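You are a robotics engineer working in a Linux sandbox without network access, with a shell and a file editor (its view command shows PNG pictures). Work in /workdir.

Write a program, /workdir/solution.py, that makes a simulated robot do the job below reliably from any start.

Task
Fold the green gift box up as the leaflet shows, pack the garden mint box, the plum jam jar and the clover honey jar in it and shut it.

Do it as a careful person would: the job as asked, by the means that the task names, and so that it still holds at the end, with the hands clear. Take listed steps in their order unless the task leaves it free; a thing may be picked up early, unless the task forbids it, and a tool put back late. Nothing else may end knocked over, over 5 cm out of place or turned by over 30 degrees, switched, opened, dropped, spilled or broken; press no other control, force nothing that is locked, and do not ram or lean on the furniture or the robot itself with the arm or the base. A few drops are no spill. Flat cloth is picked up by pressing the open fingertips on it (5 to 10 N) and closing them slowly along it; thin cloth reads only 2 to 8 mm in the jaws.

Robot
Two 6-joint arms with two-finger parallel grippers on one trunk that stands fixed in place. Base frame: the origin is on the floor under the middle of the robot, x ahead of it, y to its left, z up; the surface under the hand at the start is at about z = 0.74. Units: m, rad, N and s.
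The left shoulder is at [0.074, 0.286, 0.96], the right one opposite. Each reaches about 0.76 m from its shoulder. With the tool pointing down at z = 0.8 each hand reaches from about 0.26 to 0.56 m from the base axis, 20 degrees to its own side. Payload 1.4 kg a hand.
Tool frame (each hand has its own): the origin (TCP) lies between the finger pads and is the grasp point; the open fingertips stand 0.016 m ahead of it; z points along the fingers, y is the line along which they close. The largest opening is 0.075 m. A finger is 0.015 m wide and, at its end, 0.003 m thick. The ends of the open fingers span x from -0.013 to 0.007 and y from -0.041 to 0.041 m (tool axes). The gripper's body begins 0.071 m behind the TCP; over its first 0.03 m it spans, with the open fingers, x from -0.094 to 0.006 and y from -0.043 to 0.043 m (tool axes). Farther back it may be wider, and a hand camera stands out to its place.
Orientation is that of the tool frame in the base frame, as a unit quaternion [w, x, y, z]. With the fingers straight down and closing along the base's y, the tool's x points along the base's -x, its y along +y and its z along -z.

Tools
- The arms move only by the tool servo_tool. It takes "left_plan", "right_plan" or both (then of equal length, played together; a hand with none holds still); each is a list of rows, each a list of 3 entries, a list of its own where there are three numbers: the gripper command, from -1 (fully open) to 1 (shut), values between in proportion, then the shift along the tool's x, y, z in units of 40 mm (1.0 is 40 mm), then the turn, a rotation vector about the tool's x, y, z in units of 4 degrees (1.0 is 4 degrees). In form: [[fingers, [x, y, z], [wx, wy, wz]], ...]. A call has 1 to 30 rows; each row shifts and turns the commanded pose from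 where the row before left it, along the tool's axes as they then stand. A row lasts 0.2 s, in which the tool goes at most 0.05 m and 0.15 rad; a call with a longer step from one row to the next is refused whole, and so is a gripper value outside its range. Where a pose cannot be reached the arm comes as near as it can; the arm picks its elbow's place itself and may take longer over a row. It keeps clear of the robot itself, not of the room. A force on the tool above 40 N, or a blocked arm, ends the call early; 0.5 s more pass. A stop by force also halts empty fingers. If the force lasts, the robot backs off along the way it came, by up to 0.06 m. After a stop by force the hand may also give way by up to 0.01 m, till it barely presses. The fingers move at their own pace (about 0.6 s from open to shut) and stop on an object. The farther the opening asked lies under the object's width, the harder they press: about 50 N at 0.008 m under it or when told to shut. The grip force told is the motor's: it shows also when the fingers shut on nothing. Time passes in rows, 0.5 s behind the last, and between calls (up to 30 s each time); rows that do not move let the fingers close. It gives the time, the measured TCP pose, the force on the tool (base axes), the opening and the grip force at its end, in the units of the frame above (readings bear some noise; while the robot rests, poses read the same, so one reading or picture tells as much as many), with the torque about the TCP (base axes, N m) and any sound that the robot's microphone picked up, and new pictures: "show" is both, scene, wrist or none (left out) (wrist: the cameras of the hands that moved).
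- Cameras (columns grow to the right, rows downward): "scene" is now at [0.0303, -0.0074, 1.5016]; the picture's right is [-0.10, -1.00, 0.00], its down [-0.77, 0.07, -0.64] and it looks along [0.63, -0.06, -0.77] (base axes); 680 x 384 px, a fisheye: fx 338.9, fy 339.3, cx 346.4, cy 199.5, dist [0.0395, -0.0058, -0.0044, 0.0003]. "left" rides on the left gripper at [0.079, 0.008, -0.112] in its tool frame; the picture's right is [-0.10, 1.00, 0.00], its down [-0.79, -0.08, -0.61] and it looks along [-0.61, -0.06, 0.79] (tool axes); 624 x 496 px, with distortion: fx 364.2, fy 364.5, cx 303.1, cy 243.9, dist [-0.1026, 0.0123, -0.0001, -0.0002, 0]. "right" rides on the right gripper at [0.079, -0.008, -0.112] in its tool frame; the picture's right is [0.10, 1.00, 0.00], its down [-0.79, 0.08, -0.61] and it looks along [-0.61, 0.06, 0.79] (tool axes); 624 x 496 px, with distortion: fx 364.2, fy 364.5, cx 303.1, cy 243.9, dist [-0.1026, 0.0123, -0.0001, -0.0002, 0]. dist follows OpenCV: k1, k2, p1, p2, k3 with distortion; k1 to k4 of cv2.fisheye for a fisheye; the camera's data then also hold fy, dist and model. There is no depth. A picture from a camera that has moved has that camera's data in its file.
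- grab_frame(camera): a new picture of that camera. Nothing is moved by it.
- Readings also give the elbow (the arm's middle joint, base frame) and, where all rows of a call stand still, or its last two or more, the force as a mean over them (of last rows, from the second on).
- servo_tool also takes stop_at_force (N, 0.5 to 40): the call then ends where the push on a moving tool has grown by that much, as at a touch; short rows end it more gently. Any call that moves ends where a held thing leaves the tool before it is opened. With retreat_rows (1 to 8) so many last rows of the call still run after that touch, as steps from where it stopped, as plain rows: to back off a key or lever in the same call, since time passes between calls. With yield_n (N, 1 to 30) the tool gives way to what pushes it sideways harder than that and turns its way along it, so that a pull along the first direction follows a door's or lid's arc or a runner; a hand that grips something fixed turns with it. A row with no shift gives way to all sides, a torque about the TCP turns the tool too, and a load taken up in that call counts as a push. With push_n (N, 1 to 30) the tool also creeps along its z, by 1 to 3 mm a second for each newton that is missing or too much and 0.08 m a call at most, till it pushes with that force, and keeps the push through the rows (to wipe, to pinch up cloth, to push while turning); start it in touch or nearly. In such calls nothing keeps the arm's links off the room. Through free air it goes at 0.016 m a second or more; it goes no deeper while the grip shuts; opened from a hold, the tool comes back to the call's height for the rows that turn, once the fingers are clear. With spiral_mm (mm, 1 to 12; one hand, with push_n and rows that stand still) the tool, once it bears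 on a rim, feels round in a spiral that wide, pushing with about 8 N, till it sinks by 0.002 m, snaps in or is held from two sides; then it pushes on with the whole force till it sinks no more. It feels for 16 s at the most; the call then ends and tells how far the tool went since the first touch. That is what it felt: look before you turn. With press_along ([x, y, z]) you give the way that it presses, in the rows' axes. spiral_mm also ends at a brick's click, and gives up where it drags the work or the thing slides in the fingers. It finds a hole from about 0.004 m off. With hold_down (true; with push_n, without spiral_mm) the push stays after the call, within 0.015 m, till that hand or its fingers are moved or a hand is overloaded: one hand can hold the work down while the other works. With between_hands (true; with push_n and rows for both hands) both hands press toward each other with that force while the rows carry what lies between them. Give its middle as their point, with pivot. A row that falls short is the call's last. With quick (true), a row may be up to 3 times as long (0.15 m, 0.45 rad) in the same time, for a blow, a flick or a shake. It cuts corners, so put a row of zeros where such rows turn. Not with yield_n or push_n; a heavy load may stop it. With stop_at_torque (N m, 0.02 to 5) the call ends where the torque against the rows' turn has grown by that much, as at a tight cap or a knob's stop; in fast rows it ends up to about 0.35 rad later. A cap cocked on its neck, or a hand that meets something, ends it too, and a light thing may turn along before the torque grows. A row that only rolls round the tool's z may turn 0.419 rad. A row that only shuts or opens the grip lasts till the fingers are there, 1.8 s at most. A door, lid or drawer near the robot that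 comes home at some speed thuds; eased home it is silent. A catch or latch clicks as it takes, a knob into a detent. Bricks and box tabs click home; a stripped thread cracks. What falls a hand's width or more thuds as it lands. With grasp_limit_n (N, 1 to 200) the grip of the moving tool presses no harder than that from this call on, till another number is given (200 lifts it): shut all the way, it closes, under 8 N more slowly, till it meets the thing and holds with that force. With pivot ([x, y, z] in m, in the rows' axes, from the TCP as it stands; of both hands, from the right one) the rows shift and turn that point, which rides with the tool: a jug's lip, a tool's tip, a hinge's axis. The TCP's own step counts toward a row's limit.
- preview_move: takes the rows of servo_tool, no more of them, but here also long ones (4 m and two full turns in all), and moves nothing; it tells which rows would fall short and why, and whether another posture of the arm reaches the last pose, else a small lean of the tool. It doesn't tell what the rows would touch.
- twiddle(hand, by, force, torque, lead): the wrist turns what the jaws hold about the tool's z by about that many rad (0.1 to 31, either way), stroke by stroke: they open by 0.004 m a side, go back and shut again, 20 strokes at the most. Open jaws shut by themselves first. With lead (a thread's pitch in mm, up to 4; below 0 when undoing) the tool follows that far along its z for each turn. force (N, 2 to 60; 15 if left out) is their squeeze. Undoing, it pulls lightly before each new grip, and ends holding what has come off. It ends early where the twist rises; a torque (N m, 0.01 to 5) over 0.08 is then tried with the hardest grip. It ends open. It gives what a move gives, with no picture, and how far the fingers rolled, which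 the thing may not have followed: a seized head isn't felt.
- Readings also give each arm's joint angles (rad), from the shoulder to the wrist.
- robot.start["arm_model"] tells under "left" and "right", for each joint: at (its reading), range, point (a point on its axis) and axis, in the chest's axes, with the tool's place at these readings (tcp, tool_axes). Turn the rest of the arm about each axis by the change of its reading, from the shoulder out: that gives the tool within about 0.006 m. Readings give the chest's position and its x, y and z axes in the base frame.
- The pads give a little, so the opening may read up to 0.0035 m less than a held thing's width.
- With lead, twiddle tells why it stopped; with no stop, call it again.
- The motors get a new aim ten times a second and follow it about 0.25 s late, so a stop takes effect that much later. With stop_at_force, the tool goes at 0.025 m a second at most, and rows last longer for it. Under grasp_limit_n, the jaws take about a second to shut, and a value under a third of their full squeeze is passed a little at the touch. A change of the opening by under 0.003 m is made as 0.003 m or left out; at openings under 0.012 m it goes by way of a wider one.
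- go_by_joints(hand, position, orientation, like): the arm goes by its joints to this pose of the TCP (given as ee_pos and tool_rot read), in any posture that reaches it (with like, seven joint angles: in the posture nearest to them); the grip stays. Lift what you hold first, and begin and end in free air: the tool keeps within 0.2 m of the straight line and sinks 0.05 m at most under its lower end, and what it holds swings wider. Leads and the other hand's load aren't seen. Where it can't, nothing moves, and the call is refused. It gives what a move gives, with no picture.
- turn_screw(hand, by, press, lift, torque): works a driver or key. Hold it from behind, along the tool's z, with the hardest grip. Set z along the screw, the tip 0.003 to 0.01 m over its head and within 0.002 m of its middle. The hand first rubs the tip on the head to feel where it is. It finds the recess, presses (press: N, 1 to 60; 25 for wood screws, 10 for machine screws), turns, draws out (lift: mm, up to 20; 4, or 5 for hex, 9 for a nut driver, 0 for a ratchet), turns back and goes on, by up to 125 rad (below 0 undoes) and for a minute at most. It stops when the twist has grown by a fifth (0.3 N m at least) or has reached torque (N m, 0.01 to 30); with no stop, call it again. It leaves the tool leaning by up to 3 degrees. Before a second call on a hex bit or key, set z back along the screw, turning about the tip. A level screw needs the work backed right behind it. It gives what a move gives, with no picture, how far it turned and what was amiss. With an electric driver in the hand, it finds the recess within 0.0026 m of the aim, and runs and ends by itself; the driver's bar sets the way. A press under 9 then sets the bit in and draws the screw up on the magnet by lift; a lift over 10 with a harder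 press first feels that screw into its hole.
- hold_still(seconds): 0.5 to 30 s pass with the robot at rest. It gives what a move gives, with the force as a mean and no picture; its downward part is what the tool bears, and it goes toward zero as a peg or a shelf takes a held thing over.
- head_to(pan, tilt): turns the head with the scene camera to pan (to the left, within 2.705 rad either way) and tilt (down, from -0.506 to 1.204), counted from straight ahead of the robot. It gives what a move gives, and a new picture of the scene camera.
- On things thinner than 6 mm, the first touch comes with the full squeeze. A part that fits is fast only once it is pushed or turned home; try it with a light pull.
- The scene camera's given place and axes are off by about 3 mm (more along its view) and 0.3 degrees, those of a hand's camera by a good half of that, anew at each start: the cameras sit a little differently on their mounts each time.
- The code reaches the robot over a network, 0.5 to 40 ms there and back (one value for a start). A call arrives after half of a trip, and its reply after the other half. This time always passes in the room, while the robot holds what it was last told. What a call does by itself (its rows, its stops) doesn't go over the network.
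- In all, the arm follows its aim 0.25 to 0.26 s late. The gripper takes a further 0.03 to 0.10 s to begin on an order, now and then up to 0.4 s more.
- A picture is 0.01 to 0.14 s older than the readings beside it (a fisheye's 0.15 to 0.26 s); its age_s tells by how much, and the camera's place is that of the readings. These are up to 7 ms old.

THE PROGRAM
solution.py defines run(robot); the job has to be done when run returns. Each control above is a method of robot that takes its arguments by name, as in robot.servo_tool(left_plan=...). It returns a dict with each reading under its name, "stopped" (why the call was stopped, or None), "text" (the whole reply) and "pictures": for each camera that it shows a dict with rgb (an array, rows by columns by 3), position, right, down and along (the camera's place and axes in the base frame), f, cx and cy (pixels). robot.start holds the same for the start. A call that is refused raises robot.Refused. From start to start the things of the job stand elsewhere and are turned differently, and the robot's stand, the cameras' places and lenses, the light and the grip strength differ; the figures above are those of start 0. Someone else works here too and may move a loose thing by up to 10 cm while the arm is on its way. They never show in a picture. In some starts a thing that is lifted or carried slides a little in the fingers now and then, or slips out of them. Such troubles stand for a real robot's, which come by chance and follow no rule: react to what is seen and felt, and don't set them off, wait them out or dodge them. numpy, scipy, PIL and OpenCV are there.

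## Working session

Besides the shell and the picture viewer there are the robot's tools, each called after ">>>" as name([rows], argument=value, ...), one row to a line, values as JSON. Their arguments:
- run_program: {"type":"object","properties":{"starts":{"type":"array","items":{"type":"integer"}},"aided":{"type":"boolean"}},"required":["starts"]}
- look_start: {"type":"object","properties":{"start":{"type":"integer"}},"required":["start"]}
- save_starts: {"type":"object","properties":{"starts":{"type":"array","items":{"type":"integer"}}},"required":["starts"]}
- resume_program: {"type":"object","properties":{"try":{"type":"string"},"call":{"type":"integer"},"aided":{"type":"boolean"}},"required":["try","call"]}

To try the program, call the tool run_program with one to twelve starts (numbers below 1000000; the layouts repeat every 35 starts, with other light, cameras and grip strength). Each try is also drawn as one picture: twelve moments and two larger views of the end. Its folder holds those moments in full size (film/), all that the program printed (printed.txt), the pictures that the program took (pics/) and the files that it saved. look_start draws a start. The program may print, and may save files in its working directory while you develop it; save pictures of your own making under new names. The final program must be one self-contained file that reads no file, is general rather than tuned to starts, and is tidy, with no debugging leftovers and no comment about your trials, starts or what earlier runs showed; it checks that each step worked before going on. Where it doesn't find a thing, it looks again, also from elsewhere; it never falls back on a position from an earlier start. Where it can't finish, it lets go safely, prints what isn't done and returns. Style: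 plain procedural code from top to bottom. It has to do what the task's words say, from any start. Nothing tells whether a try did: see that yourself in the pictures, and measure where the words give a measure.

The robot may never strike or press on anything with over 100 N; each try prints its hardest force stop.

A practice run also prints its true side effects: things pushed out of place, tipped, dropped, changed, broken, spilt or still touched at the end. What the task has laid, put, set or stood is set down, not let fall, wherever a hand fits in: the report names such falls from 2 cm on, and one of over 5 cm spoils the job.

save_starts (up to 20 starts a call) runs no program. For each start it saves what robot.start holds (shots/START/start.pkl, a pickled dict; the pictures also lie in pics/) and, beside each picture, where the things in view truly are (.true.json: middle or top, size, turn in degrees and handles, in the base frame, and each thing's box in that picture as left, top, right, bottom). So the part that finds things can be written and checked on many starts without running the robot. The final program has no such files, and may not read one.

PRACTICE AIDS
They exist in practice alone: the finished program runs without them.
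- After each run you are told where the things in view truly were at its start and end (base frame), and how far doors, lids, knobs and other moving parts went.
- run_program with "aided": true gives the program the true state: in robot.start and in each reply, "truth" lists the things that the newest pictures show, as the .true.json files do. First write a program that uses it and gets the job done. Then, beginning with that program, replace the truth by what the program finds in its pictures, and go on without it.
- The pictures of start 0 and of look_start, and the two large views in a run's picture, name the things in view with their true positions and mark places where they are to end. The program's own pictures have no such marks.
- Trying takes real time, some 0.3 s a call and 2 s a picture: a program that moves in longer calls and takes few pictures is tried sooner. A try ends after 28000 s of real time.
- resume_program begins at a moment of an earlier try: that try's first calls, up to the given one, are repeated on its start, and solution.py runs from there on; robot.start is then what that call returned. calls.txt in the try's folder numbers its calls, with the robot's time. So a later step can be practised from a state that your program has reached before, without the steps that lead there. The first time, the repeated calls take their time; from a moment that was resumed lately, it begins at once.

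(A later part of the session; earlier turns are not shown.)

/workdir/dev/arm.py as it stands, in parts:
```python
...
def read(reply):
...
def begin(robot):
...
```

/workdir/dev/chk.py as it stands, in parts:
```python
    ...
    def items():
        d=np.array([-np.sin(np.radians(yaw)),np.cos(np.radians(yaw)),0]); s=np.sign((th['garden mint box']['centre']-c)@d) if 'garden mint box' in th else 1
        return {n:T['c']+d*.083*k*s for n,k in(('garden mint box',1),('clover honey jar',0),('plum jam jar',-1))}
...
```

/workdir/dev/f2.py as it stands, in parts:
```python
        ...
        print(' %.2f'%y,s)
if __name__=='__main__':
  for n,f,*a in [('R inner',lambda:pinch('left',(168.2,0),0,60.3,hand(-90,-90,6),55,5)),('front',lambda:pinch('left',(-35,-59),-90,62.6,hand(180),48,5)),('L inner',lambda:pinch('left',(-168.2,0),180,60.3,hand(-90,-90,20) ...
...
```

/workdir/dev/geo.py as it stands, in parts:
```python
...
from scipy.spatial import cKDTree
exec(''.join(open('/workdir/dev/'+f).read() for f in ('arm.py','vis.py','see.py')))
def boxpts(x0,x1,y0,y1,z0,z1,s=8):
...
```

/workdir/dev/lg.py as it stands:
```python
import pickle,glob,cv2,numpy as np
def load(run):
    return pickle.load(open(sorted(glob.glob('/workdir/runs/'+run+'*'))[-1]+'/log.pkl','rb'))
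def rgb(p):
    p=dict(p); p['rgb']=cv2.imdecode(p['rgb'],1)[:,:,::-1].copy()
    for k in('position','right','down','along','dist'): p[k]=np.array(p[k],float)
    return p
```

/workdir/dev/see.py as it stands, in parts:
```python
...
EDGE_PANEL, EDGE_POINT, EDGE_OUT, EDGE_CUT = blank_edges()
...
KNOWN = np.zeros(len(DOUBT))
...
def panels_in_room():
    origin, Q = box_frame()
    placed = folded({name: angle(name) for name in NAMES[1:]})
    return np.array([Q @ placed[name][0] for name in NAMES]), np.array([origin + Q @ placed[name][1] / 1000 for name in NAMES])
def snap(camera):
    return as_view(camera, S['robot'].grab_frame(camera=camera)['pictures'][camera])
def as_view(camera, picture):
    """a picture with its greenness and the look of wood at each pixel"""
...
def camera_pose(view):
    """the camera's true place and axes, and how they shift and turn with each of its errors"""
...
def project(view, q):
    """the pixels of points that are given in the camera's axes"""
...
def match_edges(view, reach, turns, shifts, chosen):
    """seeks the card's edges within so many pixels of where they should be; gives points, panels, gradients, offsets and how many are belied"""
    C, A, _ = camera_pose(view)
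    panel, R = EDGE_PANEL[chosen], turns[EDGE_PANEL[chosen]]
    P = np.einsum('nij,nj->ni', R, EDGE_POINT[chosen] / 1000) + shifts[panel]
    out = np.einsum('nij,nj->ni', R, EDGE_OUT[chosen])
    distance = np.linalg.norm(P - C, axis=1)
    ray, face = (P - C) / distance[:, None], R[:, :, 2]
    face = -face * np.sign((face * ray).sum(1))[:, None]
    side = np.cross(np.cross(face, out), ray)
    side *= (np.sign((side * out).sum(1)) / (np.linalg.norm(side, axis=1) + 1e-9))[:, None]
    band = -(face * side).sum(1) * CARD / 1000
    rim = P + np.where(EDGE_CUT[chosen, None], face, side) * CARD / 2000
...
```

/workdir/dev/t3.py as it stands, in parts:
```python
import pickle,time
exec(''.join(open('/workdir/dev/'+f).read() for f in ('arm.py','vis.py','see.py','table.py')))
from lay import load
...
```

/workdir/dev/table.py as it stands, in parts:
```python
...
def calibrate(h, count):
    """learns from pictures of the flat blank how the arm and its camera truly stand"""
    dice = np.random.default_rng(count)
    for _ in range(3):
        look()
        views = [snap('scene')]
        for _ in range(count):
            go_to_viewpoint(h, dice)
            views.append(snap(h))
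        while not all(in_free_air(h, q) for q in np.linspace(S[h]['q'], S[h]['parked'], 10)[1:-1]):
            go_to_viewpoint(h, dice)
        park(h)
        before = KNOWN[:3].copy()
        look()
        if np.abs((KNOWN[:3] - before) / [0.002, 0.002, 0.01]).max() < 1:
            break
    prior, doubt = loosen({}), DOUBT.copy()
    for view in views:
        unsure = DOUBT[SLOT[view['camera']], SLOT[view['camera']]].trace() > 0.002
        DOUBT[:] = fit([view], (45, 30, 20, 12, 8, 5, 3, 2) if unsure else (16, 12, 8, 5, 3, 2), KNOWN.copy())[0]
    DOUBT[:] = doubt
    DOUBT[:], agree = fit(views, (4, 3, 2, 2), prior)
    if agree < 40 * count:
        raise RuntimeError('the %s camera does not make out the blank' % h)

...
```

```bash
cd /workdir/dev; cat > pr <<'E'
#!/bin/sh
# pr RUN [grep pattern]; default hides move lines
for d in $(ls -d /workdir/runs/$1*); do echo "== $(basename $d)"; if [ -n "$2" ]; then grep -E "$2" $d/out.txt; else grep -vE '^   m |^    |\^\^' $d/out.txt; fi | sed -E 's/  */ /g; s/\[ /[/g; s/ \]/]/g; s/\. / /g; s/\.\]/]/g; s/array//g; s/np.float64//g' | cut -c1-${W:-170}; done
E
./pr 074; ./pr 074_start26 ' m '; ./pr 074_start20 ' m '
```

```text
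== 074_start20
L #6 after_look:3 414 77 -40 err 8 -4 0 228/0 | 
L #23 after_look:3 414 77 -40 err 8 -4 0 230/0 | 
cal l [8 -6 4] [-0 1.2 -0 0.4 -1.2 1.6] scene [-0.5 -1.2 -3.5] [0.15 -0.09 0.04]
L #24 after_look:3 412 79 -40 err 6 -2 0 228/0 | 
L #41 after_look:3 412 79 -40 err 6 -2 0 228/0 | 
cal r [2 1 1] [-0 -0.6 0.8 -2 0.6 0.2] scene [-0.4 -1.2 -3.9] [0.13 -0.09 0.05]
table [0.224 0.724]
tray scene (([0.393, -0.228, 0.751]), (112.0)) [[0.389, -0.225, 0.745], -68.0]
tray right (([0.39 , -0.228, 0.751]), (112.0)) [[0.389, -0.225, 0.745], -68.0]
tray scene (([0.393, -0.255, 0.751]), (112.0)) [[0.387, -0.252, 0.745], -68.0]
L #59 after_look:3 412 79 -40 err 6 -2 0 229/0 | 
L #64 after_look:3 411 79 -40 err 5 -2 -0 179/13,111/10,114/59 | 
Traceback (most recent call last):
 File "solution.py", line 1073, in run
 File "solution.py", line 702, in lay_out
 File "solution.py", line 681, in drag_blank
 File "solution.py", line 1042, in wrapped
 File "solution.py", line 216, in move_both
 File "solution.py", line 147, in send
 File "solution.py", line 1018, in f
Refused: row 12 steps farther than a row can; nothing moved
== 074_start26
L #6 after_look:3 496 360 -135 err 7 7 0 239/0 | 
L #23 after_look:3 496 359 -135 err 7 6 0 238/0 | 
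cal l [-2 10 4] [0.2 -0 0.8 -3.4 1.4 -3.4] scene [1.5 -1.4 -2.2] [0.16 0.09 -0.06]
L #24 after_look:3 497 357 -135 err 8 4 0 238/0 | 
L #43 after_look:3 497 357 -135 err 8 4 0 238/0 | 
cal r [12 5 2] [0.6 1.9 0.7 1.1 3 2.1] scene [1.8 -0.5 -3.6] [0.11 0.16 0.03]
table [0.272 0.784]
tray scene (([0.442, -0.03 , 0.751]), (56.0)) [[0.439, -0.032, 0.745], 56.0]
tray right (([0.442, -0.03 , 0.751]), (56.0)) [[0.439, -0.032, 0.745], 56.0]
tray scene (([0.44 , -0.037, 0.751]), (56.0)) [[0.439, -0.032, 0.745], 56.0]
tray right (([0.44 , -0.037, 0.751]), (56.0)) [[0.437, -0.038, 0.745], 56.0]
tray scene (([0.44 , -0.037, 0.751]), (56.0)) [[0.437, -0.038, 0.745], 56.0]
tray right (([0.44 , -0.037, 0.751]), (56.0)) [[0.437, -0.038, 0.745], 56.0]
L #85 after_look:3 496 355 -135 err 7 2 0 238/0 | 
L #90 after_look:3 494 355 -135 err 5 2 -0 194/27,83/22,190/29 | 
Traceback (most recent call last):
 File "solution.py", line 1073, in run
 File "solution.py", line 702, in lay_out
 File "solution.py", line 681, in drag_blank
 File "solution.py", line 1042, in wrapped
 File "solution.py", line 216, in move_both
 File "solution.py", line 147, in send
 File "solution.py", line 1018, in f
Refused: row 13 steps farther than a row can; nothing moved
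== 074_start29
L #6 after_look:3 494 100 -66 err 2 6 -0 233/0 | 
L #23 after_look:3 494 100 -66 err 2 6 -0 232/0 | 
cal l [-5 5 5] [1.2 0.3 1.2 -2.9 2.8 -1.9] scene [-0.3 -0.1 1.3] [-0.17 0.15 -0.13]
L #24 after_look:3 496 98 -66 err 4 4 -0 232/0 | 
L #41 after_look:3 496 98 -66 err 4 4 -0 232/0 | 
cal r [-9 -1 -4] [0.1 0.4 -0.7 -2.7 -1.4 0.7] scene [-0.4 -1 2] [-0.15 0.15 -0.22]
table [0.32 0.828]
tray scene (([0.475, -0.252, 0.751]), (105.0)) [[0.47, -0.255, 0.745], -75.0]
tray right (([0.48 , -0.252, 0.751]), (105.0)) [[0.47, -0.255, 0.745], -75.0]
tray scene (([0.475, -0.26 , 0.751]), (105.0)) [[0.471, -0.263, 0.745], -75.0]
L #57 after_look:3 497 98 -66 err 5 4 -0 232/0 | 
L #62 after_look:3 498 99 -66 err 6 5 -0 171/24,114/14,144/28 | 
Traceback (most recent call last):
 File "solution.py", line 1073, in run
 File "solution.py", line 702, in lay_out
 File "solution.py", line 681, in drag_blank
 File "solution.py", line 1042, in wrapped
 File "solution.py", line 216, in move_both
 File "solution.py", line 147, in send
 File "solution.py", line 1018, in f
Refused: row 16 steps farther than a row can; nothing moved
== 074_start7
L #6 after_look:3 347 302 -101 err 4 2 -0 235/0 | 
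L #23 after_look:3 347 302 -101 err 4 2 -0 236/0 | 
cal l [12 1 -2] [-0.7 -0.4 1.3 0.8 -2.3 -1.8] scene [0.5 1.3 -1.3] [-0.22 0.06 -0.13]
L #24 after_look:3 344 302 -101 err 1 2 0 236/0 | 
L #42 after_look:3 344 302 -101 err 1 2 0 237/0 | 
cal r [3 3 4] [-0.1 0.5 1.1 -0.9 -0.5 -2.7] scene [0.7 1.4 -1.8] [-0.23 0.1 -0.13]
table [0.188 0.652]
tray scene (([0.36 , -0.155, 0.751]), (8.0)) [[0.36, -0.156, 0.745], -172.0]
tray right (([0.36 , -0.157, 0.751]), (8.0)) [[0.36, -0.156, 0.745], -172.0]
Traceback (most recent call last):
 File "solution.py", line 1073, in run
 File "solution.py", line 701, in lay_out
 File "solution.py", line 651, in clear_the_way
 File "solution.py", line 627, in slide_tray
 File "solution.py", line 1042, in wrapped
 File "solution.py", line 206, in move
 File "solution.py", line 189, in plan
 File "solution.py", line 125, in target
RuntimeError: a place is out of the right arm's reach
== 074_start26
 m #48 slide_tray:18 r [372.8 245.6 25.6] err [-1 -1 -1] F [-1 -0 2] w 26.4 0.1
 m #48 slide_tray:19 settled r [372.8 245.6 25.6] err [-1 -1 -1] F [-1 -0 2] w 26.4 0.1
 m #49 slide_tray:20 r [372.3 244.8 6.9] err [-1 -1 0] F [-0 -1 2] w 26.4 0.0
 m #50 slide_tray:21 settled r [373.5 245.4 7.2] err [-0 -1 1] F [2 -1 2] w 26.4 0.0
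 m #51 slide_tray:22 r [369.3 246.1 6.1] err [-4 -0 -0] F [2 -1 1] w 0.0 43.8
 m #52 slide_tray:23 r [517.4 392.3 6.6] err [-5 -2 0] F [-2 2 -1] w 0.0 44.0
 m #53 slide_tray:24 r [520.6 393.8 6.8] err [-2 -1 0] F [-2 2 -1] w 22.0 0.0
 m #54 slide_tray:25 r [521.1 394.6 126.8] err [-1 0 0] F [-0 -1 -1] w 22.0 0.0
 m #59 slide_tray:18 r [380.7 246.9 25.7] err [1 -3 -1] F [0 0 1] w 26.6 0.0
 m #62 slide_tray:19 settled r [377.9 250.9 28.2] err [-2 1 2] F [0 -1 -1] w 26.6 0.0
 m #63 slide_tray:20 r [376.4 249.6 7.4] err [-4 -0 1] F [0 -0 1] w 26.6 0.1
 m #66 slide_tray:21 settled r [377.3 250.7 9.5] err [-3 1 3] F [1 -0 -2] w 26.6 0.0
 m #67 slide_tray:22 r [377.7 250.1 6.2] err [-2 0 -0] F [1 -1 1] w 0.0 44.0
 m #68 slide_tray:23 r [523.9 394 4.6] err [-1 -0 -2] F [1 -2 0] w 0.0 43.7
 m #69 slide_tray:24 r [524.2 394 5.6] err [-1 -0 -1] F [-0 -0 -1] w 22.0 0.1
 m #70 slide_tray:25 r [523.6 394.7 127.9] err [-2 0 1] F [-0 -1 -1] w 22.0 0.1
 m #75 slide_tray:18 r [379.1 249.1 26.6] err [-1 -1 0] F [1 -0 1] w 26.6 0.1
 m #75 slide_tray:19 settled r [379.1 249.1 26.6] err [-1 -1 0] F [1 -0 1] w 26.6 0.1
 m #76 slide_tray:20 r [379.3 252.1 6.6] err [-1 2 0] F [0 1 1] w 26.6 0.1
 m #79 slide_tray:21 settled r [381.9 249.6 6.5] err [2 -0 -0] F [-2 1 -1] w 26.6 0.1
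 m #80 slide_tray:22 r [379.5 249.9 6.7] err [-0 0 0] F [-1 1 -1] w 0.0 43.3
 m #81 slide_tray:23 r [522.7 395.4 5] err [-3 1 -2] F [1 -2 0] w 0.0 43.6
 m #82 slide_tray:24 r [523.1 395.5 5.1] err [-2 1 -1] F [-2 1 -1] w 22.0 0.0
 m #83 slide_tray:25 r [521.4 395.9 128.4] err [-4 2 2] F [-1 -0 -1] w 22.0 0.1
 m #91 drag_blank:25 l [-118.5 -61.6 18.7] err [3 -2 0] F [-0 0 0] w 0.0 39.5
 m #91 drag_blank:25 r [199 20.9 15.4] err [1 -1 -4] F [0 -0 2] w 0.0 38.1
 m #92 drag_blank:26 l [-112.9 -62.6 3.3] err [8 -3 -3] F [2 -0 13] w 0.0 39.5
 m #92 drag_blank:26 r [203.1 20.3 1.4] err [5 -2 -6] F [5 0 13] w 0.0 37.6
 m #93 drag_blank:28 l [-114.6 -63 5.1] err [6 -3 -1] F [1 -1 7] w 0.0 39.5
 m #93 drag_blank:28 bear 3 l [-114.6 -63 5.1] err [6 -3 -1] F [1 -1 7] w 0.0 39.5
 m #94 drag_blank:28 r [201.8 21.4 5.1] err [3 -1 -2] F [5 1 6] w 0.0 37.6
 m #94 drag_blank:28 bear 1 r [201.8 21.4 5.1] err [3 -1 -2] F [5 1 6] w 0.0 37.6
== 074_start20
 m #46 slide_tray:18 r [121 -221.2 26] err [-3 -2 -0] F [-0 0 2] w 26.7 0.1
 m #48 slide_tray:19 settled r [124.8 -219.1 26.7] err [1 0 0] F [-1 0 -1] w 26.7 0.0
 m #49 slide_tray:20 r [123 -220.2 5.7] err [-1 -1 -1] F [-1 -0 0] w 26.7 0.1
 m #52 slide_tray:21 settled r [122.7 -219.3 6.6] err [-2 0 0] F [-1 1 -2] w 26.7 0.1
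 m #53 slide_tray:22 r [126.2 -219.8 7.3] err [2 -0 1] F [-1 -0 -0] w 3.6 30.9
 m #54 slide_tray:23 r [143.5 -241.7 6.3] err [-6 8 -0] F [0 4 -0] w 3.6 30.7
 m #55 slide_tray:24 r [149.7 -248.4 6.3] err [-0 2 -0] F [-2 -1 0] w 21.8 1.0
 m #56 slide_tray:25 r [151.4 -248.3 127.4] err [2 2 1] F [-1 -0 -1] w 21.5 0.1
 m #65 drag_blank:25 l [-122.8 59.5 14.1] err [-3 -1 -1] F [0 -1 0] w 0.0 38.1
 m #65 drag_blank:25 r [120 -62.2 15.3] err [-0 -3 -2] F [0 -0 1] w 0.0 38.9
 m #66 drag_blank:26 l [-123.1 58 3.1] err [-3 -2 0] F [-0 0 10] w 0.0 38.5
 m #66 drag_blank:26 r [116.8 -67 2.7] err [-3 -8 -3] F [-0 -2 11] w 0.0 38.6
 m #66 drag_blank:28 bear 8 l [-123.1 58 3.1] err [-3 -2 0] F [-0 0 10] w 0.0 38.5
 m #67 drag_blank:28 r [117.8 -67.1 3.2] err [-2 -8 -3] F [-1 -1 8] w 0.0 38.5
 m #67 drag_blank:28 bear 5 r [117.8 -67.1 3.2] err [-2 -8 -3] F [-1 -1 8] w 0.0 38.5
```

```bash
cd /workdir/dev; cat > dr.py <<'E'
# dr.py RUN n1 n2 ... : pictures of these calls with the model as it stood after the look
import sys,pickle
exec(''.join(open('/workdir/dev/'+f).read() for f in ('arm.py','vis.py','see.py','table.py')))
from lg import load,rgb
np.set_printoptions(suppress=True,linewidth=200,precision=3)
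class R0:
    def __init__(s,st): s.start=st
def start(run):
    log=load(run); st=dict(log[0][3]); st['pictures']={c:rgb(p) for c,p in st['pictures'].items()}; begin(R0(st)); return log
def draw(view,reach=3,size=620):
    im=view['rgb'][:,:,::-1].copy(); turns,shifts=panels_in_room(); C,A,_=camera_pose(view)
    W=np.einsum('nij,nj->ni',turns[EDGE_PANEL],EDGE_POINT/1000)+shifts[EDGE_PANEL]; U=project(view,(W-C)@A)
    if view['camera']=='scene':
        lo,hi=U.min(0)-15,U.max(0)+15; k=min(size/(hi-lo)[0],size*.795/(hi-lo)[1]); o=(lo+hi)/2*k-[size/2,size*.4]
    else: k=size/624; o=np.zeros(2)
    im=cv2.warpAffine(im,np.array([[k,0,-o[0]],[0,k,-o[1]]]),(size,int(size*.795)),flags=cv2.INTER_CUBIC)
    pt=lambda u:tuple(int(v) for v in np.clip(np.rint(u*k-o),-999,9999))
    for u in U: cv2.circle(im,pt(u),1,(255,0,0),-1)
    P,_,g,of,_=match_edges(view,reach,turns,shifts,EDGE_PANEL>=0)
    if len(P):
      for u,e in zip(project(view,(P+g*(of/(g*g).sum(1))[:,None]-C)@A),of): cv2.circle(im,pt(u),1,(0,255,255) if abs(e)<1.2 else (0,0,255),-1)
    return im if view['camera']=='scene' else im[::-1,::-1].copy()
def sheet(ims,n=3):
    while len(ims)%n and len(ims)>n: ims.append(ims[0]*0)
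    cv2.imwrite('t.jpg',np.vstack([np.hstack(ims[i:i+n]) for i in range(0,len(ims),n)]),[1,90])
if __name__=='__main__':
    import os
    ims=[]
    for a in sys.argv[1:]:
        if '_' in a: log=start(a); continue
        n=int(a); nxt=next((e for e in log[n:] if e[1]!='grab_frame'),log[-1]); KNOWN[:]=nxt[3]['known']
        for c,p in log[n][3]['pictures'].items():
            v=as_view(c,rgb(p)); im=draw(v,size=int(os.environ.get('SZ',500))) if not os.environ.get('RAW') else (v['rgb'][::-1,::-1,::-1] if c!='scene' else cv2.resize(v['rgb'][40:334,130:500,::-1],(624,496),interpolation=cv2.INTER_CUBIC)).copy()
            cv2.putText(im,'%s %s'%(a,c),(4,16),0,0.55,(0,255,255),1); ims.append(im)
    sheet(ims,int(os.environ.get('N',3)))
E
python3 dr.py 074_start20 62 63 64
```

```text
(no output)
```

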